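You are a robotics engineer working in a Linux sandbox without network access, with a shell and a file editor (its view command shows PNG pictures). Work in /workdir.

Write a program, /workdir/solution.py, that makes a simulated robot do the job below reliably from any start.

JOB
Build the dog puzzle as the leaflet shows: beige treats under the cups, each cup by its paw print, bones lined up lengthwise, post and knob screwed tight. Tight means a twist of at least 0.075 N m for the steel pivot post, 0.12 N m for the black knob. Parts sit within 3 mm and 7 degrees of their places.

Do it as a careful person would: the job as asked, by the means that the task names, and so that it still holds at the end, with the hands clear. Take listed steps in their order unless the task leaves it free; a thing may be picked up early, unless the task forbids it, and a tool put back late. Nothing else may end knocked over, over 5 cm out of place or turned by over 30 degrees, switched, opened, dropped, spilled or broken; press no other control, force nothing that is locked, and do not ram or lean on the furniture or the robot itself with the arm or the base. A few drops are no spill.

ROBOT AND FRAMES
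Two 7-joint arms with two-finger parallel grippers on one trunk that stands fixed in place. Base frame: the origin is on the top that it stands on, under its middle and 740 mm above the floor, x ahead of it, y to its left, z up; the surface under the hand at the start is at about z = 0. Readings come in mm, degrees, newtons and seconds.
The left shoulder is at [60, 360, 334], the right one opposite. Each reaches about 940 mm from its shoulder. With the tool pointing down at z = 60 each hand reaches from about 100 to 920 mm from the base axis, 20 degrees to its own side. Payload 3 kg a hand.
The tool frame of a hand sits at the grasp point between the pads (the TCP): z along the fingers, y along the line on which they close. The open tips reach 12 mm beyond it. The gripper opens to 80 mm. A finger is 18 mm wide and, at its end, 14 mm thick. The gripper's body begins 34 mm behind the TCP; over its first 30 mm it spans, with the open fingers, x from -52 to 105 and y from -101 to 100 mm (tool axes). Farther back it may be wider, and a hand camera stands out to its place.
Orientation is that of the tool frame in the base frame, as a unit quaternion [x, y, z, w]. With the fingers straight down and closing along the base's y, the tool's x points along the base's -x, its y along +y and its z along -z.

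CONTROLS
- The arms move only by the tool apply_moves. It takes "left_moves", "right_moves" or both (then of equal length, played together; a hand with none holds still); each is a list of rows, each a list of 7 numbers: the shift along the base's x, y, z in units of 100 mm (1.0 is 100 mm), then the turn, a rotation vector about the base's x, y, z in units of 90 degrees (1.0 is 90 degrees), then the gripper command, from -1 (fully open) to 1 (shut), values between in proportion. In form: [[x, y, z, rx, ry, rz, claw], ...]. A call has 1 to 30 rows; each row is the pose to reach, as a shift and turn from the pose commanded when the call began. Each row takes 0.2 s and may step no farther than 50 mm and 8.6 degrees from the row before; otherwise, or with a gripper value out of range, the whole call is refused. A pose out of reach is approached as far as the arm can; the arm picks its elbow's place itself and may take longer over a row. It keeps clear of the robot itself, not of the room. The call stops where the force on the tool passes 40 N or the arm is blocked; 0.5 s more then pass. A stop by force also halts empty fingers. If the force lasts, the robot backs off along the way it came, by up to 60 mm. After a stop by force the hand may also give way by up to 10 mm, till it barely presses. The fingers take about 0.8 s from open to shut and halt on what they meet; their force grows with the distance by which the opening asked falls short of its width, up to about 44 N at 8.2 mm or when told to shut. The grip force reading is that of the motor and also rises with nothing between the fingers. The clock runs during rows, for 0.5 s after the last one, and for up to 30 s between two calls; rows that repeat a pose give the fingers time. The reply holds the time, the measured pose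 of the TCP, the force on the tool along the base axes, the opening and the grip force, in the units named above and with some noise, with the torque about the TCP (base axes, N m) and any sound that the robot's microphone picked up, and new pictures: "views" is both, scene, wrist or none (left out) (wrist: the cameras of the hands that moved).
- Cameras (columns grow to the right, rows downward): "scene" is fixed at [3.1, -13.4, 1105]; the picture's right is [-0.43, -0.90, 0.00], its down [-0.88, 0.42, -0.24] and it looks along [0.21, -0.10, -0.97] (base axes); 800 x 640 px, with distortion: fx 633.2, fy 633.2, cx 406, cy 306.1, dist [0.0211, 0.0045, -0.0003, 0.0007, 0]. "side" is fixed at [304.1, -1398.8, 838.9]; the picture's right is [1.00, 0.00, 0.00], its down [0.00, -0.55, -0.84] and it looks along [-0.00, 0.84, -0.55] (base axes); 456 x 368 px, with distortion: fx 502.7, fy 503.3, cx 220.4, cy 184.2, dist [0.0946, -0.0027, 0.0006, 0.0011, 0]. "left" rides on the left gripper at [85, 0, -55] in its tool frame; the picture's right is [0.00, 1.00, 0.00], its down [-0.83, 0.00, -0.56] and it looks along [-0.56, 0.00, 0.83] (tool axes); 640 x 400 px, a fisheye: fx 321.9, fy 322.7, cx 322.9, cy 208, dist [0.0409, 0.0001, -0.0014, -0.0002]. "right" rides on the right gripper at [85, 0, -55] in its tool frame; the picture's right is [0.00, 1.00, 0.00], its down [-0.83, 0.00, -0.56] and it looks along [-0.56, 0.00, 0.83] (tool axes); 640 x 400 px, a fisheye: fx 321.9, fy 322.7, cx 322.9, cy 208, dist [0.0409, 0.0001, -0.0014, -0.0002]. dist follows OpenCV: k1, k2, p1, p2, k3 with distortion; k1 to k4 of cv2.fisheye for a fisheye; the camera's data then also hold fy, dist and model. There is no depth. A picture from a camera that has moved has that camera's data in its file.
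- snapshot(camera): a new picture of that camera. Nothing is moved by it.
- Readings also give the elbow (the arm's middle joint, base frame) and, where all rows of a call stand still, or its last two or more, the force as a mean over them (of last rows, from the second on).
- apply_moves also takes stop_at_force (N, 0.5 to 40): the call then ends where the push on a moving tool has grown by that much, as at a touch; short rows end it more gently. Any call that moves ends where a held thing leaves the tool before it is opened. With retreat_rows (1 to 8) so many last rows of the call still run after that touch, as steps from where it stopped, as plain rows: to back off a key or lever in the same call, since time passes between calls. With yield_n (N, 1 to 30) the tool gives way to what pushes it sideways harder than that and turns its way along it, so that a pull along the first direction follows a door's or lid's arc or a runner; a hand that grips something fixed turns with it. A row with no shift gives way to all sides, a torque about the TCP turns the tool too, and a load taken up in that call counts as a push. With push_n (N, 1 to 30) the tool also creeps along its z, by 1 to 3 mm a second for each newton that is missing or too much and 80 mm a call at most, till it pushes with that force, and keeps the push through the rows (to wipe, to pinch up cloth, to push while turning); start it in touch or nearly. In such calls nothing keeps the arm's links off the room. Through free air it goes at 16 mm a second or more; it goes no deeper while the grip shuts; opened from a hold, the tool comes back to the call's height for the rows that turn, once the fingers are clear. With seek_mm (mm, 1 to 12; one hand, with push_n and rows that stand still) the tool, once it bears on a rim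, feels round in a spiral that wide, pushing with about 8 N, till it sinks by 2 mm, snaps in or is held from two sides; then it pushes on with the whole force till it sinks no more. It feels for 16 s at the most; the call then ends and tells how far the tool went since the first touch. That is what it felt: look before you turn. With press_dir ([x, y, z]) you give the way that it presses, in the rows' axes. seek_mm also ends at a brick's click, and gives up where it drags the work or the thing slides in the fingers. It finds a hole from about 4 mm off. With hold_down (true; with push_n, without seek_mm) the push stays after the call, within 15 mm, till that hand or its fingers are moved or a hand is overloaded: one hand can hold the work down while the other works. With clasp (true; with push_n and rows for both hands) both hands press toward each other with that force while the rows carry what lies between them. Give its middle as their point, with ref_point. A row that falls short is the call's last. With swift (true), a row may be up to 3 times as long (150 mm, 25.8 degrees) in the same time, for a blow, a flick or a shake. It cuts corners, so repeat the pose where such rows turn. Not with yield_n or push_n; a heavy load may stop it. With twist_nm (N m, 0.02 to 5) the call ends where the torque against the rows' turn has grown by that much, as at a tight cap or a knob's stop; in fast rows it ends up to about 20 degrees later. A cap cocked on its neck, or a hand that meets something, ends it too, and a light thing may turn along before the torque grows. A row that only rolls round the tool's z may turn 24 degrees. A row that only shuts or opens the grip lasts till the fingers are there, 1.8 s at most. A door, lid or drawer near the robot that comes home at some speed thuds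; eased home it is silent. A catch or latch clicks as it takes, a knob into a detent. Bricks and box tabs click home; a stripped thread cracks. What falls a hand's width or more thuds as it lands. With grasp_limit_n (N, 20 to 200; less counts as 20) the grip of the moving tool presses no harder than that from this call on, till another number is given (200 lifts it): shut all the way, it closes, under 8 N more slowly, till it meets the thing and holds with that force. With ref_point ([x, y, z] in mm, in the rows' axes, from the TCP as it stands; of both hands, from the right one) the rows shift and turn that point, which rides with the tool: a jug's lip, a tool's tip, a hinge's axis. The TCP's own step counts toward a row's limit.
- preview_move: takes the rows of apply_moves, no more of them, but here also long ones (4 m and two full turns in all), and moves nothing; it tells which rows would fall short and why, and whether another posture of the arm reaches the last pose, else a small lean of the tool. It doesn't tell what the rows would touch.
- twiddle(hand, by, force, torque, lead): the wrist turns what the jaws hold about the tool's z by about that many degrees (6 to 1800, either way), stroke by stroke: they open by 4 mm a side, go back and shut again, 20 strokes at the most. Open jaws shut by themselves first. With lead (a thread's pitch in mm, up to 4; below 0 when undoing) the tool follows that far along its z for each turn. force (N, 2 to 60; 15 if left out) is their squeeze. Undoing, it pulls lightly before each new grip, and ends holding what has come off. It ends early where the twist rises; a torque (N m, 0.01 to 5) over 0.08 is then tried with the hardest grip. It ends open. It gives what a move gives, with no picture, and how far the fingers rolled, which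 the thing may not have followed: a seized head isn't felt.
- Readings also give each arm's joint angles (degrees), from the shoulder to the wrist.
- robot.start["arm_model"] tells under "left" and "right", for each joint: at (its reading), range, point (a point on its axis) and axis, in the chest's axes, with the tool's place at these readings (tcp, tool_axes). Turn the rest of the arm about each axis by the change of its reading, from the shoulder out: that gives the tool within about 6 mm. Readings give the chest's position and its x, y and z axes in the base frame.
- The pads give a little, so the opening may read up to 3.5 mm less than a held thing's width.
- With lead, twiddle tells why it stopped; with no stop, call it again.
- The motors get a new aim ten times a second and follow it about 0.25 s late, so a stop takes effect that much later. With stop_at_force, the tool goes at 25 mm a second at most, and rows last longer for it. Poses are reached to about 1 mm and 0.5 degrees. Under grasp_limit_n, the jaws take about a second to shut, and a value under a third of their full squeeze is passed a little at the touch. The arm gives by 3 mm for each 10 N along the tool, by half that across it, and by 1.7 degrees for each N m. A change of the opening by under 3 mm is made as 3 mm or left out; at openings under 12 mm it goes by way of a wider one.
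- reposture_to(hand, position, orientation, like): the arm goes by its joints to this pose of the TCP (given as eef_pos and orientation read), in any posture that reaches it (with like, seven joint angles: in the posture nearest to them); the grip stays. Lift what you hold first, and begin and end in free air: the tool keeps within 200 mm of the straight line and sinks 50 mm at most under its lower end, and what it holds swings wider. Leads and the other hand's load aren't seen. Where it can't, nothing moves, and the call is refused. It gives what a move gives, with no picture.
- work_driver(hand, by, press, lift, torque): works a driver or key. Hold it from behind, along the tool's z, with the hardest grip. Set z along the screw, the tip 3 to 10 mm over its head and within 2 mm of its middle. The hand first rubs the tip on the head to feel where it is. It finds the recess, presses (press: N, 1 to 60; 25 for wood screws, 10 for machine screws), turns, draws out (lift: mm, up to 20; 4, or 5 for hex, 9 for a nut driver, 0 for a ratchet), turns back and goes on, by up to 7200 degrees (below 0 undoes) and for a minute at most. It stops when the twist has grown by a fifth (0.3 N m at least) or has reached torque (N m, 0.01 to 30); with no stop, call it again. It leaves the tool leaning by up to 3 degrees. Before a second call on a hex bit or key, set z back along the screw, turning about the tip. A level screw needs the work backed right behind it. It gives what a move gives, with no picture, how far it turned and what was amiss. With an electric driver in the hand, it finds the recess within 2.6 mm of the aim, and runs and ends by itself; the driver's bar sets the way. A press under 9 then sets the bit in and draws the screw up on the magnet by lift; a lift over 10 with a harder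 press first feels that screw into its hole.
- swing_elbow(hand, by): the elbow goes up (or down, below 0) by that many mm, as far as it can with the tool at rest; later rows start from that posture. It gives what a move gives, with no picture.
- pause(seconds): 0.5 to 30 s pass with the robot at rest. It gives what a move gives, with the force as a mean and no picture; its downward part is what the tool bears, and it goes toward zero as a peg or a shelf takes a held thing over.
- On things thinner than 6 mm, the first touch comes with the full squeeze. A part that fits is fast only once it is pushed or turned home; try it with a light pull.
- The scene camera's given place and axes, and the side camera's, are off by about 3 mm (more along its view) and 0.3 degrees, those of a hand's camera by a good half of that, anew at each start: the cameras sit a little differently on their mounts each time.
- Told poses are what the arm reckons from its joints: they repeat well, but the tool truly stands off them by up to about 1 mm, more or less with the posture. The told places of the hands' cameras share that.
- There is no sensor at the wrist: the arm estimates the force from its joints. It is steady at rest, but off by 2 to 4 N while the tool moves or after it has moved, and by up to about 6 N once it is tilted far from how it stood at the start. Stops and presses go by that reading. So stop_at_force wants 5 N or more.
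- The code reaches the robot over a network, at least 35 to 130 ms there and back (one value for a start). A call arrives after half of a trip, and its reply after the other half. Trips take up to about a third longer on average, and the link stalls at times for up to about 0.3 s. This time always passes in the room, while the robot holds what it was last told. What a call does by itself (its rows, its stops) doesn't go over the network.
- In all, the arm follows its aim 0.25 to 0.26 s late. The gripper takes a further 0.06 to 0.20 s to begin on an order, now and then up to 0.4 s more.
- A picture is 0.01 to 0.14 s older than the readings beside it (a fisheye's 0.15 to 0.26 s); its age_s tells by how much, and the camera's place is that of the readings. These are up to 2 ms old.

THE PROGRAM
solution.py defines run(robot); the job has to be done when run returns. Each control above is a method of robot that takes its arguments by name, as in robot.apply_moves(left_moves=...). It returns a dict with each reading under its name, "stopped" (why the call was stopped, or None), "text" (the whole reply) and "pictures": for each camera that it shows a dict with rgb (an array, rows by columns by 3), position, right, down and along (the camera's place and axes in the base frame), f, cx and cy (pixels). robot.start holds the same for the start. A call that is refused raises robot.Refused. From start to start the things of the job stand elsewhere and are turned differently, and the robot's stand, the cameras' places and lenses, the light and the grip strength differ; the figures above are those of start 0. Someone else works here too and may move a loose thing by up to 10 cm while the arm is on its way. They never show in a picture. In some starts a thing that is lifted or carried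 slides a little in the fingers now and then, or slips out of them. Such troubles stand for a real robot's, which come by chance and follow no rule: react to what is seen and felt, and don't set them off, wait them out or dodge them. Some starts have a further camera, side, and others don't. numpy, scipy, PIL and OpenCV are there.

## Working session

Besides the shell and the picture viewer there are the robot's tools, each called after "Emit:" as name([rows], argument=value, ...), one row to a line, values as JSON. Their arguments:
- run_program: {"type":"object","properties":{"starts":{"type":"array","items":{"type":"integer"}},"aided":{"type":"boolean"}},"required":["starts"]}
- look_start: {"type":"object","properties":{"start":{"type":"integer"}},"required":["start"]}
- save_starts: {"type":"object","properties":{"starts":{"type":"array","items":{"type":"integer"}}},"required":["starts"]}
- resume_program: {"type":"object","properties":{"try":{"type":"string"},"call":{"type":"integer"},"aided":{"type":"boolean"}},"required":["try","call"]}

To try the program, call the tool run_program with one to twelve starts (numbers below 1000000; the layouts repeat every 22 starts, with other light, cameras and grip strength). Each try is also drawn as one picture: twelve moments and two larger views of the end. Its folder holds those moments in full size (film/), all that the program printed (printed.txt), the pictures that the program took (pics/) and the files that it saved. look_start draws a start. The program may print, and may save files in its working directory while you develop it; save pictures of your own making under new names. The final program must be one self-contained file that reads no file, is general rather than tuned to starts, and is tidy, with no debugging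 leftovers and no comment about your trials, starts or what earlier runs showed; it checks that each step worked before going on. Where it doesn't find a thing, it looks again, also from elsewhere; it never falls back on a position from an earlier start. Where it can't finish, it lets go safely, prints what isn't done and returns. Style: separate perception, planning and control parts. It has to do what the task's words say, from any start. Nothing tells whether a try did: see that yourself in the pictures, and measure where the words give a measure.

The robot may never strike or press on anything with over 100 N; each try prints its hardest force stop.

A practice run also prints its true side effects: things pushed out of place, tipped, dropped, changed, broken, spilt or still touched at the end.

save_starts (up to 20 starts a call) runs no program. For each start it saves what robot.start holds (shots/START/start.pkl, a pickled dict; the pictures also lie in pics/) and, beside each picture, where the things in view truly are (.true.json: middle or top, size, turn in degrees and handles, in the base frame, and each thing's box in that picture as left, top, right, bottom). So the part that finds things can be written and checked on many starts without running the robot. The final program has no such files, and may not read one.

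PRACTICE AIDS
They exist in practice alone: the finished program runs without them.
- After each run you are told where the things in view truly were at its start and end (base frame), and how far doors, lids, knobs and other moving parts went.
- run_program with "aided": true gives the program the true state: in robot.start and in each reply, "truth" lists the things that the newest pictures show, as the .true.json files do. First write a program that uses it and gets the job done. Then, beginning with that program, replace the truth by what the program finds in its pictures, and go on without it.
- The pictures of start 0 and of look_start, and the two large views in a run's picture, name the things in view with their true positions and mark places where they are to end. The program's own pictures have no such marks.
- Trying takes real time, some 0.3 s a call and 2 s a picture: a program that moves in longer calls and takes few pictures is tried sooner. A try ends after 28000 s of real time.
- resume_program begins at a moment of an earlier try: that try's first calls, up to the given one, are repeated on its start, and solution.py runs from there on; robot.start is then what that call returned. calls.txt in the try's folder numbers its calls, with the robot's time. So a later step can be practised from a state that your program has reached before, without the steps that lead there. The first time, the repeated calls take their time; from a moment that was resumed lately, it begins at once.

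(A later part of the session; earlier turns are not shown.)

Emit:
run_program(starts=[1096,1097,1098,1099,1100,1101,1102,1103,1104,1105,1106,1107])

```text
start 1096: the program ran to its end; ended at 876 s after 345 calls; force stops 0; side effects: none; picture: runs/088_start1096/film.png
truly, at the start (base frame, mm): puzzle board middle [277.0, 81.0, 15.0], turned -78.0 degrees; beige dog treat middle [121.0, 185.0, 8.0], turned 136.0 degrees; red hiding cup middle [379.0, 491.0, 26.0], turned -176.0 degrees; beige dog treat middle [200.0, 409.0, 8.0], turned 171.0 degrees; blue hiding cup middle [252.0, 494.0, 26.0], turned -157.0 degrees; beige dog treat middle [290.0, 333.0, 8.0], turned -123.0 degrees; yellow hiding cup middle [513.0, 252.0, 26.0], turned -83.0 degrees; beige dog treat middle [352.0, 302.0, 8.0], turned -102.0 degrees; green hiding cup middle [547.0, 463.0, 26.0], turned 83.0 degrees; orange treat bone middle [178.0, -170.0, 11.0], turned -25.0 degrees; brown dog treat middle [401.0, 291.0, 8.0], turned 164.0 degrees; brown dog treat middle [242.0, 362.0, 8.0], turned -78.0 degrees; teal treat bone middle [344.0, -198.0, 11.0], turned -87.0 degrees; brown dog treat middle [406.0, 420.0, 8.0], turned -30.0 degrees; brown dog treat middle [311.0, 385.0, 8.0], turned -96.0 degrees; white cover bone middle [424.0, -190.0, 8.0], turned -94.0 degrees
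truly, at the end (base frame, mm): puzzle board middle [278.0, 81.0, 15.0], turned -78.0 degrees; beige dog treat middle [261.0, -47.0, 22.0], turned 162.0 degrees; red hiding cup middle [213.0, 192.0, 49.0], turned 166.0 degrees; beige dog treat middle [344.0, -30.0, 22.0], turned -155.0 degrees; blue hiding cup middle [294.0, 209.0, 49.0], turned -176.0 degrees; beige dog treat middle [295.0, 209.0, 22.0], turned -96.0 degrees; yellow hiding cup middle [261.0, -47.0, 49.0], turned -87.0 degrees; beige dog treat middle [212.0, 191.0, 22.0], turned -60.0 degrees; green hiding cup middle [344.0, -31.0, 49.0], turned 80.0 degrees; orange treat bone middle [278.0, 81.0, 56.0], turned -78.0 degrees; brown dog treat middle [268.0, 132.0, 56.0], turned 131.0 degrees; brown dog treat middle [287.0, 31.0, 78.0], turned -97.0 degrees; teal treat bone middle [277.0, 81.0, 77.0], turned -79.0 degrees; brown dog treat middle [269.0, 131.0, 77.0], turned -169.0 degrees; brown dog treat middle [289.0, 32.0, 57.0], turned -9.0 degrees; white cover bone middle [278.0, 81.0, 95.0], turned -79.0 degrees

start 1097: the program ran to its end; ended at 899 s after 370 calls; force stops 0; side effects: none; picture: runs/088_start1097/film.png
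truly, at the start (base frame, mm): puzzle board middle [286.0, -190.0, 15.0], turned -95.0 degrees; beige dog treat middle [125.0, -104.0, 8.0], turned -68.0 degrees; red hiding cup middle [330.0, 240.0, 26.0], turned 13.0 degrees; beige dog treat middle [198.0, 89.0, 8.0], turned 87.0 degrees; blue hiding cup middle [167.0, 206.0, 26.0], turned -98.0 degrees; beige dog treat middle [266.0, 26.0, 8.0], turned -99.0 degrees; yellow hiding cup middle [490.0, -173.0, 26.0], turned -154.0 degrees; beige dog treat middle [249.0, 141.0, 8.0], turned 169.0 degrees; green hiding cup middle [555.0, 184.0, 26.0], turned 54.0 degrees; orange treat bone middle [200.0, -478.0, 11.0], turned -129.0 degrees; brown dog treat middle [408.0, 37.0, 8.0], turned -98.0 degrees; brown dog treat middle [395.0, 103.0, 8.0], turned -91.0 degrees; teal treat bone middle [309.0, -499.0, 11.0], turned -91.0 degrees; brown dog treat middle [600.0, -122.0, 8.0], turned -147.0 degrees; brown dog treat middle [490.0, 18.0, 8.0], turned 114.0 degrees; white cover bone middle [444.0, -571.0, 8.0], turned 59.0 degrees
truly, at the end (base frame, mm): puzzle board middle [286.0, -189.0, 15.0], turned -95.0 degrees; red hiding cup middle [255.0, -64.0, 49.0], turned 72.0 degrees; blue hiding cup middle [338.0, -71.0, 49.0], turned -163.0 degrees; yellow hiding cup middle [235.0, -308.0, 49.0], turned 141.0 degrees; green hiding cup middle [318.0, -314.0, 49.0], turned -41.0 degrees; orange treat bone middle [286.0, -189.0, 56.0], turned -95.0 degrees; brown dog treat middle [290.0, -138.0, 56.0], turned -162.0 degrees; brown dog treat middle [290.0, -139.0, 77.0], turned -111.0 degrees; teal treat bone middle [287.0, -189.0, 77.0], turned 85.0 degrees; brown dog treat middle [283.0, -239.0, 78.0], turned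 -152.0 degrees; brown dog treat middle [283.0, -238.0, 57.0], turned -175.0 degrees; white cover bone middle [287.0, -189.0, 95.0], turned 85.0 degrees; grey spacer middle [286.0, -189.0, 38.0], turned -151.0 degrees; brass collar middle [287.0, -189.0, 110.0], turned 69.0 degrees; steel pivot post middle [286.0, -189.0, 73.0], turned -31.0 degrees; black knob middle [286.0, -189.0, 133.0], turned 108.0 degrees

start 1098: the program ran to its end; ended at 907 s after 359 calls; force stops 0; side effects: none; picture: runs/088_start1098/film.png
truly, at the start (base frame, mm): puzzle board middle [323.0, -21.0, 15.0], turned -92.0 degrees; beige dog treat middle [202.0, 205.0, 8.0], turned -115.0 degrees; red hiding cup middle [460.0, 469.0, 26.0], turned 16.0 degrees; beige dog treat middle [114.0, 224.0, 8.0], turned -20.0 degrees; blue hiding cup middle [348.0, 353.0, 26.0], turned 153.0 degrees; beige dog treat middle [282.0, 220.0, 8.0], turned -72.0 degrees; yellow hiding cup middle [458.0, 149.0, 26.0], turned -77.0 degrees; beige dog treat middle [178.0, 298.0, 8.0], turned -95.0 degrees; green hiding cup middle [566.0, 267.0, 26.0], turned 1.0 degrees; orange treat bone middle [179.0, -256.0, 11.0], turned 164.0 degrees; brown dog treat middle [385.0, 174.0, 8.0], turned 78.0 degrees; brown dog treat middle [340.0, 254.0, 8.0], turned 90.0 degrees; teal treat bone middle [310.0, -305.0, 11.0], turned -83.0 degrees; brown dog treat middle [572.0, 195.0, 8.0], turned -35.0 degrees; brown dog treat middle [435.0, 290.0, 8.0], turned -65.0 degrees; white cover bone middle [412.0, -300.0, 8.0], turned -110.0 degrees
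truly, at the end (base frame, mm): puzzle board middle [322.0, -21.0, 15.0], turned -93.0 degrees; beige dog treat middle [370.0, 99.0, 22.0], turned -149.0 degrees; red hiding cup middle [285.0, 103.0, 49.0], turned -46.0 degrees; beige dog treat middle [275.0, -141.0, 22.0], turned 82.0 degrees; blue hiding cup middle [370.0, 99.0, 49.0], turned 90.0 degrees; beige dog treat middle [286.0, 104.0, 22.0], turned -59.0 degrees; yellow hiding cup middle [274.0, -141.0, 49.0], turned -95.0 degrees; beige dog treat middle [358.0, -145.0, 22.0], turned -158.0 degrees; green hiding cup middle [358.0, -145.0, 49.0], turned -91.0 degrees; orange treat bone middle [322.0, -21.0, 56.0], turned -93.0 degrees; brown dog treat middle [324.0, 29.0, 57.0], turned -59.0 degrees; brown dog treat middle [319.0, -72.0, 56.0], turned -167.0 degrees; teal treat bone middle [322.0, -21.0, 77.0], turned -92.0 degrees; brown dog treat middle [319.0, -71.0, 77.0], turned -52.0 degrees; brown dog treat middle [324.0, 30.0, 78.0], turned -112.0 degrees; white cover bone middle [322.0, -22.0, 95.0], turned -92.0 degrees
the red cup isn't between the fingers

start 1099: the program ran to its end; ended at 985 s after 407 calls; force stops 0; side effects: none; picture: runs/088_start1099/film.png
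truly, at the start (base frame, mm): puzzle board middle [303.0, -211.0, 15.0], turned -100.0 degrees; beige dog treat middle [121.0, -50.0, 8.0], turned -70.0 degrees; red hiding cup middle [362.0, 225.0, 26.0], turned 112.0 degrees; beige dog treat middle [243.0, 52.0, 8.0], turned -114.0 degrees; blue hiding cup middle [278.0, 200.0, 26.0], turned 109.0 degrees; beige dog treat middle [370.0, -6.0, 8.0], turned -98.0 degrees; yellow hiding cup middle [568.0, -120.0, 26.0], turned -97.0 degrees; beige dog treat middle [222.0, 98.0, 8.0], turned -82.0 degrees; green hiding cup middle [554.0, 146.0, 26.0], turned -76.0 degrees; orange treat bone middle [132.0, -530.0, 11.0], turned 5.0 degrees; brown dog treat middle [439.0, 15.0, 8.0], turned -114.0 degrees; brown dog treat middle [315.0, 121.0, 8.0], turned 168.0 degrees; teal treat bone middle [276.0, -510.0, 11.0], turned -108.0 degrees; brown dog treat middle [567.0, 30.0, 8.0], turned -27.0 degrees; brown dog treat middle [424.0, 104.0, 8.0], turned 52.0 degrees; white cover bone middle [447.0, -526.0, 8.0], turned -1.0 degrees
truly, at the end (base frame, mm): puzzle board middle [318.0, -183.0, 15.0], turned -101.0 degrees; red hiding cup middle [299.0, -56.0, 49.0], turned 41.0 degrees; beige dog treat middle [382.0, -70.0, 22.0], turned -157.0 degrees; blue hiding cup middle [382.0, -71.0, 49.0], turned 113.0 degrees; beige dog treat middle [300.0, -55.0, 22.0], turned -109.0 degrees; yellow hiding cup middle [255.0, -296.0, 49.0], turned -153.0 degrees; beige dog treat middle [337.0, -311.0, 22.0], turned 178.0 degrees; green hiding cup middle [338.0, -311.0, 49.0], turned -163.0 degrees; orange treat bone middle [318.0, -183.0, 56.0], turned 79.0 degrees; brown dog treat middle [328.0, -134.0, 56.0], turned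 161.0 degrees; brown dog treat middle [309.0, -232.0, 57.0], turned 158.0 degrees; teal treat bone middle [318.0, -183.0, 77.0], turned 80.0 degrees; brown dog treat middle [309.0, -233.0, 78.0], turned -52.0 degrees; brown dog treat middle [327.0, -132.0, 77.0], turned -4.0 degrees; white cover bone middle [318.0, -183.0, 95.0], turned 79.0 degrees; grey spacer middle [319.0, -183.0, 38.0], turned 79.0 degrees
the board isn't where it was
the board isn't where it was
the board isn't where it was

start 1100: the program ran to its end; ended at 1296 s after 537 calls; force stops 0; side effects: none; picture: runs/088_start1100/film.png
truly, at the start (base frame, mm): puzzle board middle [318.0, -225.0, 15.0], turned -89.0 degrees; beige dog treat middle [156.0, -66.0, 8.0], turned 114.0 degrees; red hiding cup middle [368.0, 162.0, 26.0], turned 21.0 degrees; beige dog treat middle [112.0, 7.0, 8.0], turned -60.0 degrees; blue hiding cup middle [220.0, 182.0, 26.0], turned -44.0 degrees; beige dog treat middle [353.0, -1.0, 8.0], turned -104.0 degrees; yellow hiding cup middle [507.0, -106.0, 26.0], turned 54.0 degrees; beige dog treat middle [346.0, 66.0, 8.0], turned -170.0 degrees; green hiding cup middle [637.0, 49.0, 26.0], turned -67.0 degrees; orange treat bone middle [112.0, -528.0, 11.0], turned 80.0 degrees; brown dog treat middle [240.0, -15.0, 8.0], turned 23.0 degrees; brown dog treat middle [261.0, 65.0, 8.0], turned -113.0 degrees; teal treat bone middle [301.0, -509.0, 11.0], turned -54.0 degrees; brown dog treat middle [522.0, -11.0, 8.0], turned -147.0 degrees; brown dog treat middle [572.0, -52.0, 8.0], turned -173.0 degrees; white cover bone middle [414.0, -480.0, 8.0], turned -90.0 degrees
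truly, at the end (base frame, mm): puzzle board middle [318.0, -224.0, 15.0], turned -89.0 degrees; beige dog treat middle [273.0, -103.0, 22.0], turned 115.0 degrees; red hiding cup middle [274.0, -103.0, 49.0], turned -22.0 degrees; blue hiding cup middle [357.0, -100.0, 49.0], turned -102.0 degrees; beige dog treat middle [357.0, -100.0, 22.0], turned -103.0 degrees; yellow hiding cup middle [278.0, -347.0, 49.0], turned 55.0 degrees; beige dog treat middle [363.0, -344.0, 22.0], turned -108.0 degrees; green hiding cup middle [363.0, -345.0, 49.0], turned -80.0 degrees; orange treat bone middle [318.0, -223.0, 56.0], turned 91.0 degrees; brown dog treat middle [316.0, -173.0, 56.0], turned -95.0 degrees; brown dog treat middle [319.0, -171.0, 77.0], turned 171.0 degrees; teal treat bone middle [319.0, -223.0, 77.0], turned 91.0 degrees; brown dog treat middle [319.0, -272.0, 57.0], turned -84.0 degrees; brown dog treat middle [319.0, -274.0, 78.0], turned 143.0 degrees; white cover bone middle [318.0, -224.0, 95.0], turned 91.0 degrees; grey spacer middle [318.0, -224.0, 38.0], turned -64.0 degrees
the part slipped out of the fingers
no white bone is in sight
no white bone is in sight
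no arm can take the white bone where it lies
no arm can take the white bone where it lies
no arm can take the white bone where it lies
Not done: white bone, collar, knob

start 1101: the program ran to its end; ended at 937 s after 379 calls; force stops 0; side effects: none; picture: runs/088_start1101/film.png
truly, at the start (base frame, mm): puzzle board middle [279.0, -220.0, 15.0], turned -95.0 degrees; beige dog treat middle [160.0, 55.0, 8.0], turned 12.0 degrees; red hiding cup middle [317.0, 238.0, 26.0], turned -97.0 degrees; beige dog treat middle [166.0, 4.0, 8.0], turned 159.0 degrees; blue hiding cup middle [125.0, 117.0, 26.0], turned -77.0 degrees; beige dog treat middle [264.0, -12.0, 8.0], turned -146.0 degrees; yellow hiding cup middle [479.0, -77.0, 26.0], turned -14.0 degrees; beige dog treat middle [255.0, 98.0, 8.0], turned -68.0 degrees; green hiding cup middle [626.0, 59.0, 26.0], turned 128.0 degrees; orange treat bone middle [150.0, -521.0, 11.0], turned 31.0 degrees; brown dog treat middle [358.0, 42.0, 8.0], turned -84.0 degrees; brown dog treat middle [377.0, 143.0, 8.0], turned 88.0 degrees; teal treat bone middle [338.0, -493.0, 11.0], turned -98.0 degrees; brown dog treat middle [470.0, 5.0, 8.0], turned -148.0 degrees; brown dog treat middle [500.0, 74.0, 8.0], turned 145.0 degrees; white cover bone middle [448.0, -507.0, 8.0], turned -68.0 degrees
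truly, at the end (base frame, mm): puzzle board middle [278.0, -219.0, 15.0], turned -95.0 degrees; beige dog treat middle [226.0, -337.0, 22.0], turned 66.0 degrees; red hiding cup middle [248.0, -94.0, 49.0], turned -178.0 degrees; beige dog treat middle [331.0, -102.0, 22.0], turned -162.0 degrees; blue hiding cup middle [331.0, -102.0, 49.0], turned -158.0 degrees; beige dog treat middle [247.0, -94.0, 22.0], turned -151.0 degrees; yellow hiding cup middle [226.0, -337.0, 49.0], turned -66.0 degrees; beige dog treat middle [309.0, -345.0, 22.0], turned 1.0 degrees; green hiding cup middle [309.0, -344.0, 49.0], turned 123.0 degrees; orange treat bone middle [278.0, -219.0, 56.0], turned -96.0 degrees; brown dog treat middle [283.0, -169.0, 56.0], turned -135.0 degrees; brown dog treat middle [283.0, -167.0, 77.0], turned 53.0 degrees; teal treat bone middle [279.0, -218.0, 77.0], turned 85.0 degrees; brown dog treat middle [273.0, -270.0, 78.0], turned 140.0 degrees; white cover bone middle [279.0, -219.0, 95.0], turned -96.0 degrees; grey spacer middle [278.0, -219.0, 38.0], turned -44.0 degrees
the yellow cup isn't between the fingers

start 1102: the program ran to its end; ended at 875 s after 355 calls; force stops 0; side effects: none; picture: runs/088_start1102/film.png
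truly, at the start (base frame, mm): puzzle board middle [279.0, -247.0, 15.0], turned 91.0 degrees; beige dog treat middle [111.0, -55.0, 8.0], turned -96.0 degrees; red hiding cup middle [360.0, 124.0, 26.0], turned -100.0 degrees; beige dog treat middle [244.0, 24.0, 8.0], turned -138.0 degrees; blue hiding cup middle [168.0, 211.0, 26.0], turned -144.0 degrees; beige dog treat middle [362.0, -37.0, 8.0], turned 51.0 degrees; yellow hiding cup middle [435.0, -133.0, 26.0], turned -155.0 degrees; beige dog treat middle [240.0, 87.0, 8.0], turned 164.0 degrees; green hiding cup middle [510.0, 154.0, 26.0], turned -95.0 degrees; orange treat bone middle [193.0, -550.0, 11.0], turned 144.0 degrees; brown dog treat middle [472.0, -49.0, 8.0], turned -97.0 degrees; brown dog treat middle [389.0, 56.0, 8.0], turned 118.0 degrees; teal treat bone middle [341.0, -534.0, 11.0], turned 91.0 degrees; brown dog treat middle [414.0, -24.0, 8.0], turned 94.0 degrees; brown dog treat middle [563.0, -15.0, 8.0], turned 42.0 degrees; white cover bone middle [429.0, -485.0, 8.0], turned -91.0 degrees
truly, at the end (base frame, mm): puzzle board middle [279.0, -247.0, 15.0], turned 91.0 degrees; beige dog treat middle [236.0, -369.0, 22.0], turned -110.0 degrees; red hiding cup middle [322.0, -369.0, 49.0], turned -40.0 degrees; beige dog treat middle [320.0, -124.0, 22.0], turned -107.0 degrees; blue hiding cup middle [239.0, -370.0, 49.0], turned -38.0 degrees; beige dog treat middle [323.0, -368.0, 22.0], turned -39.0 degrees; yellow hiding cup middle [320.0, -124.0, 49.0], turned -169.0 degrees; beige dog treat middle [236.0, -125.0, 22.0], turned 119.0 degrees; green hiding cup middle [236.0, -125.0, 49.0], turned 175.0 degrees; orange treat bone middle [280.0, -246.0, 56.0], turned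 -89.0 degrees; brown dog treat middle [279.0, -196.0, 56.0], turned -156.0 degrees; brown dog treat middle [280.0, -298.0, 78.0], turned 133.0 degrees; teal treat bone middle [280.0, -246.0, 76.0], turned -90.0 degrees; brown dog treat middle [281.0, -297.0, 57.0], turned 110.0 degrees; brown dog treat middle [280.0, -195.0, 77.0], turned -18.0 degrees; white cover bone middle [280.0, -247.0, 94.0], turned 90.0 degrees

start 1103: the program ran to its end; ended at 901 s after 357 calls; force stops 0; side effects: none; picture: runs/088_start1103/film.png
truly, at the start (base frame, mm): puzzle board middle [300.0, -184.0, 15.0], turned -86.0 degrees; beige dog treat middle [152.0, -88.0, 8.0], turned -67.0 degrees; red hiding cup middle [340.0, 177.0, 26.0], turned -107.0 degrees; beige dog treat middle [244.0, 110.0, 8.0], turned -151.0 degrees; blue hiding cup middle [152.0, 61.0, 26.0], turned 170.0 degrees; beige dog treat middle [247.0, 17.0, 8.0], turned -94.0 degrees; yellow hiding cup middle [497.0, -90.0, 26.0], turned -1.0 degrees; beige dog treat middle [402.0, 63.0, 8.0], turned -94.0 degrees; green hiding cup middle [374.0, 283.0, 26.0], turned 7.0 degrees; orange treat bone middle [217.0, -517.0, 11.0], turned 116.0 degrees; brown dog treat middle [426.0, 18.0, 8.0], turned -92.0 degrees; brown dog treat middle [454.0, 93.0, 8.0], turned 54.0 degrees; teal treat bone middle [337.0, -463.0, 11.0], turned -100.0 degrees; brown dog treat middle [594.0, -65.0, 8.0], turned 139.0 degrees; brown dog treat middle [554.0, 4.0, 8.0], turned -53.0 degrees; white cover bone middle [432.0, -505.0, 8.0], turned -87.0 degrees
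truly, at the end (base frame, mm): puzzle board middle [299.0, -185.0, 15.0], turned -85.0 degrees; red hiding cup middle [248.0, -67.0, 49.0], turned -178.0 degrees; beige dog treat middle [351.0, -303.0, 22.0], turned -101.0 degrees; blue hiding cup middle [332.0, -60.0, 49.0], turned 129.0 degrees; beige dog treat middle [248.0, -67.0, 22.0], turned -84.0 degrees; yellow hiding cup middle [268.0, -311.0, 49.0], turned -42.0 degrees; beige dog treat middle [332.0, -61.0, 22.0], turned -120.0 degrees; green hiding cup middle [351.0, -304.0, 49.0], turned 42.0 degrees; orange treat bone middle [299.0, -185.0, 56.0], turned -86.0 degrees; brown dog treat middle [294.0, -134.0, 57.0], turned -148.0 degrees; brown dog treat middle [296.0, -134.0, 78.0], turned 59.0 degrees; teal treat bone middle [300.0, -185.0, 76.0], turned 94.0 degrees; brown dog treat middle [303.0, -235.0, 56.0], turned -172.0 degrees; brown dog treat middle [303.0, -236.0, 77.0], turned -64.0 degrees; white cover bone middle [299.0, -186.0, 94.0], turned 95.0 degrees; grey spacer middle [299.0, -185.0, 38.0], turned -82.0 degrees

start 1104: the program ran to its end; ended at 1039 s after 408 calls; force stops 0; side effects: none; picture: runs/088_start1104/film.png
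truly, at the start (base frame, mm): puzzle board middle [257.0, 181.0, 15.0], turned 89.0 degrees; beige dog treat middle [188.0, 377.0, 8.0], turned 138.0 degrees; red hiding cup middle [318.0, 570.0, 26.0], turned -77.0 degrees; beige dog treat middle [149.0, 477.0, 8.0], turned -141.0 degrees; blue hiding cup middle [132.0, 587.0, 26.0], turned 16.0 degrees; beige dog treat middle [241.0, 419.0, 8.0], turned -47.0 degrees; yellow hiding cup middle [425.0, 359.0, 26.0], turned -111.0 degrees; beige dog treat middle [283.0, 481.0, 8.0], turned -108.0 degrees; green hiding cup middle [532.0, 568.0, 26.0], turned 165.0 degrees; orange treat bone middle [210.0, -105.0, 11.0], turned 80.0 degrees; brown dog treat middle [357.0, 391.0, 8.0], turned -80.0 degrees; brown dog treat middle [356.0, 439.0, 8.0], turned 144.0 degrees; teal treat bone middle [305.0, -137.0, 11.0], turned -98.0 degrees; brown dog treat middle [516.0, 343.0, 8.0], turned 75.0 degrees; brown dog treat middle [452.0, 542.0, 8.0], turned -93.0 degrees; white cover bone middle [434.0, -200.0, 8.0], turned -31.0 degrees
truly, at the end (base frame, mm): puzzle board middle [258.0, 181.0, 15.0], turned 89.0 degrees; beige dog treat middle [218.0, 304.0, 22.0], turned 64.0 degrees; red hiding cup middle [298.0, 59.0, 49.0], turned 103.0 degrees; beige dog treat middle [302.0, 303.0, 22.0], turned -120.0 degrees; blue hiding cup middle [214.0, 60.0, 49.0], turned -89.0 degrees; beige dog treat middle [215.0, 60.0, 22.0], turned 26.0 degrees; yellow hiding cup middle [302.0, 303.0, 49.0], turned -67.0 degrees; beige dog treat middle [298.0, 59.0, 22.0], turned -124.0 degrees; green hiding cup middle [217.0, 304.0, 49.0], turned -166.0 degrees; orange treat bone middle [258.0, 182.0, 56.0], turned 89.0 degrees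; brown dog treat middle [257.0, 131.0, 57.0], turned -51.0 degrees; brown dog treat middle [258.0, 232.0, 56.0], turned -22.0 degrees; teal treat bone middle [258.0, 181.0, 77.0], turned -91.0 degrees; brown dog treat middle [257.0, 131.0, 78.0], turned 135.0 degrees; brown dog treat middle [259.0, 232.0, 77.0], turned -168.0 degrees; white cover bone middle [258.0, 182.0, 95.0], turned 89.0 degrees
the right hand was held up on its way down

start 1105: the program ran to its end; ended at 905 s after 372 calls; force stops 0; side effects: none; picture: runs/088_start1105/film.png
truly, at the start (base frame, mm): puzzle board middle [260.0, -185.0, 15.0], turned -84.0 degrees; beige dog treat middle [117.0, -32.0, 8.0], turned -7.0 degrees; red hiding cup middle [320.0, 203.0, 26.0], turned -80.0 degrees; beige dog treat middle [256.0, 107.0, 8.0], turned -122.0 degrees; blue hiding cup middle [124.0, 177.0, 26.0], turned -170.0 degrees; beige dog treat middle [247.0, 36.0, 8.0], turned -60.0 degrees; yellow hiding cup middle [436.0, -138.0, 26.0], turned 71.0 degrees; beige dog treat middle [320.0, 67.0, 8.0], turned -111.0 degrees; green hiding cup middle [478.0, 161.0, 26.0], turned -162.0 degrees; orange treat bone middle [208.0, -457.0, 11.0], turned -39.0 degrees; brown dog treat middle [355.0, 15.0, 8.0], turned -90.0 degrees; brown dog treat middle [310.0, 122.0, 8.0], turned -110.0 degrees; teal treat bone middle [335.0, -447.0, 11.0], turned -95.0 degrees; brown dog treat middle [527.0, -35.0, 8.0], turned 14.0 degrees; brown dog treat middle [481.0, 68.0, 8.0], turned -64.0 degrees; white cover bone middle [405.0, -633.0, 8.0], turned -33.0 degrees
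truly, at the end (base frame, mm): puzzle board middle [260.0, -184.0, 15.0], turned -84.0 degrees; beige dog treat middle [205.0, -67.0, 22.0], turned 15.0 degrees; red hiding cup middle [205.0, -67.0, 49.0], turned -74.0 degrees; beige dog treat middle [316.0, -301.0, 22.0], turned -86.0 degrees; blue hiding cup middle [289.0, -58.0, 49.0], turned -150.0 degrees; beige dog treat middle [291.0, -58.0, 22.0], turned -78.0 degrees; yellow hiding cup middle [232.0, -310.0, 49.0], turned 44.0 degrees; beige dog treat middle [232.0, -310.0, 22.0], turned -135.0 degrees; green hiding cup middle [316.0, -301.0, 49.0], turned -156.0 degrees; orange treat bone middle [260.0, -184.0, 56.0], turned 96.0 degrees; brown dog treat middle [256.0, -135.0, 57.0], turned -144.0 degrees; brown dog treat middle [254.0, -133.0, 78.0], turned -163.0 degrees; teal treat bone middle [260.0, -184.0, 77.0], turned 96.0 degrees; brown dog treat middle [266.0, -234.0, 56.0], turned 65.0 degrees; brown dog treat middle [264.0, -236.0, 77.0], turned -103.0 degrees; white cover bone middle [261.0, -184.0, 95.0], turned 96.0 degrees
the part slipped out of the fingers

start 1106: the program ran to its end; ended at 896 s after 367 calls; force stops 0; side effects: none; picture: runs/088_start1106/film.png
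truly, at the start (base frame, mm): puzzle board middle [285.0, -228.0, 15.0], turned -80.0 degrees; beige dog treat middle [180.0, 18.0, 8.0], turned -89.0 degrees; red hiding cup middle [328.0, 164.0, 26.0], turned -161.0 degrees; beige dog treat middle [372.0, -23.0, 8.0], turned 85.0 degrees; blue hiding cup middle [184.0, 182.0, 26.0], turned -113.0 degrees; beige dog treat middle [383.0, 45.0, 8.0], turned -89.0 degrees; yellow hiding cup middle [442.0, -249.0, 26.0], turned -15.0 degrees; beige dog treat middle [256.0, 15.0, 8.0], turned -114.0 degrees; green hiding cup middle [413.0, 233.0, 26.0], turned 114.0 degrees; orange treat bone middle [111.0, -509.0, 11.0], turned -126.0 degrees; brown dog treat middle [436.0, -24.0, 8.0], turned -36.0 degrees; brown dog treat middle [342.0, 100.0, 8.0], turned -99.0 degrees; teal treat bone middle [286.0, -523.0, 11.0], turned -99.0 degrees; brown dog treat middle [487.0, -176.0, 8.0], turned 107.0 degrees; brown dog treat middle [477.0, 27.0, 8.0], turned 28.0 degrees; white cover bone middle [452.0, -482.0, 8.0], turned 24.0 degrees
truly, at the end (base frame, mm): puzzle board middle [285.0, -228.0, 15.0], turned -80.0 degrees; red hiding cup middle [222.0, -115.0, 49.0], turned 178.0 degrees; beige dog treat middle [306.0, -101.0, 22.0], turned 80.0 degrees; blue hiding cup middle [306.0, -100.0, 49.0], turned -104.0 degrees; beige dog treat middle [346.0, -341.0, 22.0], turned -49.0 degrees; yellow hiding cup middle [264.0, -355.0, 49.0], turned -51.0 degrees; beige dog treat middle [223.0, -115.0, 22.0], turned -105.0 degrees; green hiding cup middle [347.0, -341.0, 49.0], turned 153.0 degrees; orange treat bone middle [285.0, -227.0, 56.0], turned 100.0 degrees; brown dog treat middle [294.0, -276.0, 57.0],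 turned 34.0 degrees; brown dog treat middle [277.0, -177.0, 77.0], turned -89.0 degrees; teal treat bone middle [286.0, -227.0, 77.0], turned 100.0 degrees; brown dog treat middle [277.0, -177.0, 56.0], turned 57.0 degrees; brown dog treat middle [294.0, -278.0, 78.0], turned 23.0 degrees; white cover bone middle [285.0, -227.0, 95.0], turned 100.0 degrees; grey spacer middle [285.0, -228.0, 38.0], turned -52.0 degrees

start 1107: the program ran to its end; ended at 904 s after 372 calls; force stops 0; side effects: none; picture: runs/088_start1107/film.png
truly, at the start (base frame, mm): puzzle board middle [286.0, -121.0, 15.0], turned -83.0 degrees; beige dog treat middle [206.0, 158.0, 8.0], turned 178.0 degrees; red hiding cup middle [319.0, 326.0, 26.0], turned -21.0 degrees; beige dog treat middle [250.0, 235.0, 8.0], turned -174.0 degrees; blue hiding cup middle [148.0, 216.0, 26.0], turned 173.0 degrees; beige dog treat middle [291.0, 84.0, 8.0], turned -115.0 degrees; yellow hiding cup middle [440.0, -27.0, 26.0], turned -77.0 degrees; beige dog treat middle [431.0, 74.0, 8.0], turned -73.0 degrees; green hiding cup middle [528.0, 230.0, 26.0], turned -138.0 degrees; orange treat bone middle [181.0, -475.0, 11.0], turned 162.0 degrees; brown dog treat middle [241.0, 111.0, 8.0], turned -89.0 degrees; brown dog treat middle [344.0, 96.0, 8.0], turned -101.0 degrees; teal treat bone middle [340.0, -443.0, 11.0], turned -100.0 degrees; brown dog treat middle [496.0, 132.0, 8.0], turned 174.0 degrees; brown dog treat middle [300.0, 205.0, 8.0], turned -55.0 degrees; white cover bone middle [435.0, -436.0, 8.0], turned 85.0 degrees
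truly, at the end (base frame, mm): puzzle board middle [286.0, -120.0, 15.0], turned -83.0 degrees; beige dog treat middle [258.0, -247.0, 22.0], turned -144.0 degrees; red hiding cup middle [230.0, -5.0, 49.0], turned -104.0 degrees; beige dog treat middle [343.0, -237.0, 22.0], turned -152.0 degrees; blue hiding cup middle [312.0, 5.0, 49.0], turned 180.0 degrees; beige dog treat middle [229.0, -4.0, 22.0], turned -122.0 degrees; yellow hiding cup middle [258.0, -247.0, 49.0], turned -85.0 degrees; beige dog treat middle [313.0, 7.0, 22.0], turned -81.0 degrees; green hiding cup middle [342.0, -237.0, 49.0], turned -146.0 degrees; orange treat bone middle [285.0, -120.0, 56.0], turned -83.0 degrees; brown dog treat middle [291.0, -170.0, 57.0], turned -157.0 degrees; brown dog treat middle [279.0, -70.0, 56.0], turned 132.0 degrees; teal treat bone middle [286.0, -121.0, 77.0], turned 97.0 degrees; brown dog treat middle [290.0, -172.0, 78.0], turned 165.0 degrees; brown dog treat middle [282.0, -71.0, 77.0], turned -108.0 degrees; white cover bone middle [286.0, -121.0, 95.0], turned 97.0 degrees
the part slipped out of the fingers
```

View /workdir/runs/088_start1100/film.png

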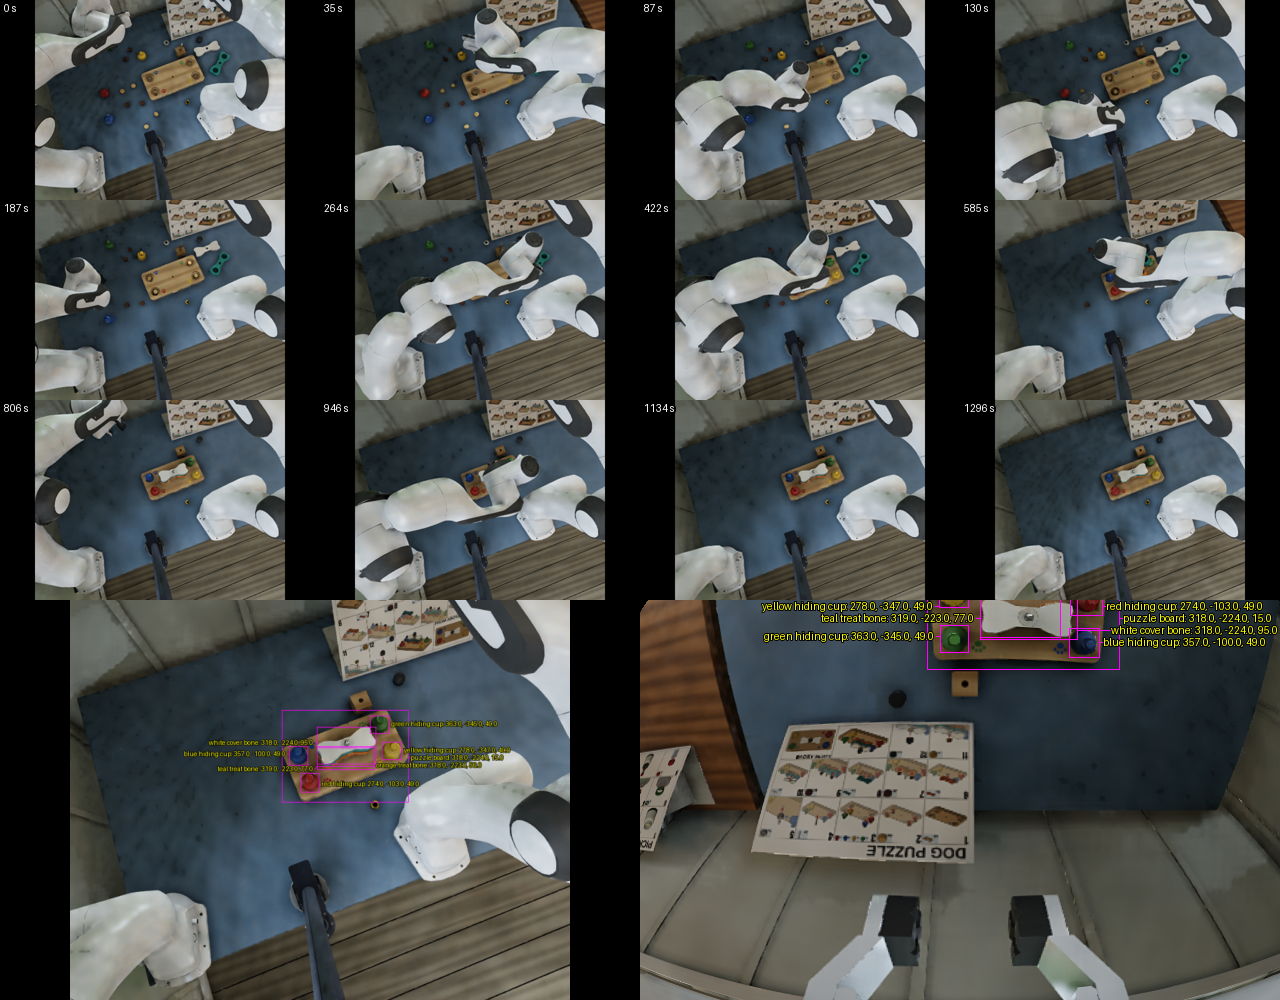

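```bash
cd /workdir && ls runs/088_start1100 && sed -n '285,345p' runs/088_start1100/calls.txt | cut -c1-260; cat runs/088_start1100/printed.txt
```

```text
calls.txt
film
film.png
pics
printed.txt
solution.py
285 618.4 s apply_moves
286 620.0 s apply_moves
287 621.2 s apply_moves
288 622.4 s apply_moves
289 623.8 s apply_moves
290 626.7 s reposture_to
291 628.6 s reposture_to
292 630.4 s reposture_to
293 631.8 s apply_moves
294 632.2 s preview_move
295 636.5 s apply_moves
296 638.3 s apply_moves
297 639.5 s apply_moves
298 640.6 s apply_moves
299 642.4 s reposture_to
300 643.6 s apply_moves
301 643.8 s preview_move
302 647.2 s apply_moves
303 648.8 s apply_moves
304 650.0 s apply_moves
305 651.2 s apply_moves
306 652.6 s apply_moves
307 655.2 s reposture_to
308 657.1 s reposture_to
309 659.4 s reposture_to
310 660.8 s apply_moves
311 661.3 s preview_move
312 665.5 s apply_moves
313 666.8 s apply_moves
314 668.0 s apply_moves
315 669.4 s apply_moves
316 670.9 s reposture_to
317 673.5 s reposture_to
318 674.5 s reposture_to
319 675.8 s apply_moves
320 675.9 s preview_move
321 677.5 s apply_moves
322 678.7 s apply_moves
323 679.8 s apply_moves
324 681.0 s apply_moves
325 683.5 s reposture_to
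326 684.8 s apply_moves
327 687.2 s reposture_to
328 688.4 s apply_moves
329 691.7 s reposture_to
330 693.6 s reposture_to
331 695.5 s reposture_to
332 696.7 s apply_moves
333 700.3 s reposture_to
334 702.1 s reposture_to
335 704.3 s reposture_to
336 705.5 s apply_moves
337 709.2 s reposture_to
338 711.2 s apply_moves
339 714.8 s reposture_to
340 716.0 s apply_moves
341 720.1 s reposture_to
342 721.3 s apply_moves
343 725.0 s reposture_to
344 727.1 s reposture_to
345 728.4 s apply_moves
the part slipped out of the fingers
no white bone is in sight
no white bone is in sight
no arm can take the white bone where it lies
no arm can take the white bone where it lies
no arm can take the white bone where it lies
Not done: white bone, collar, knob
```

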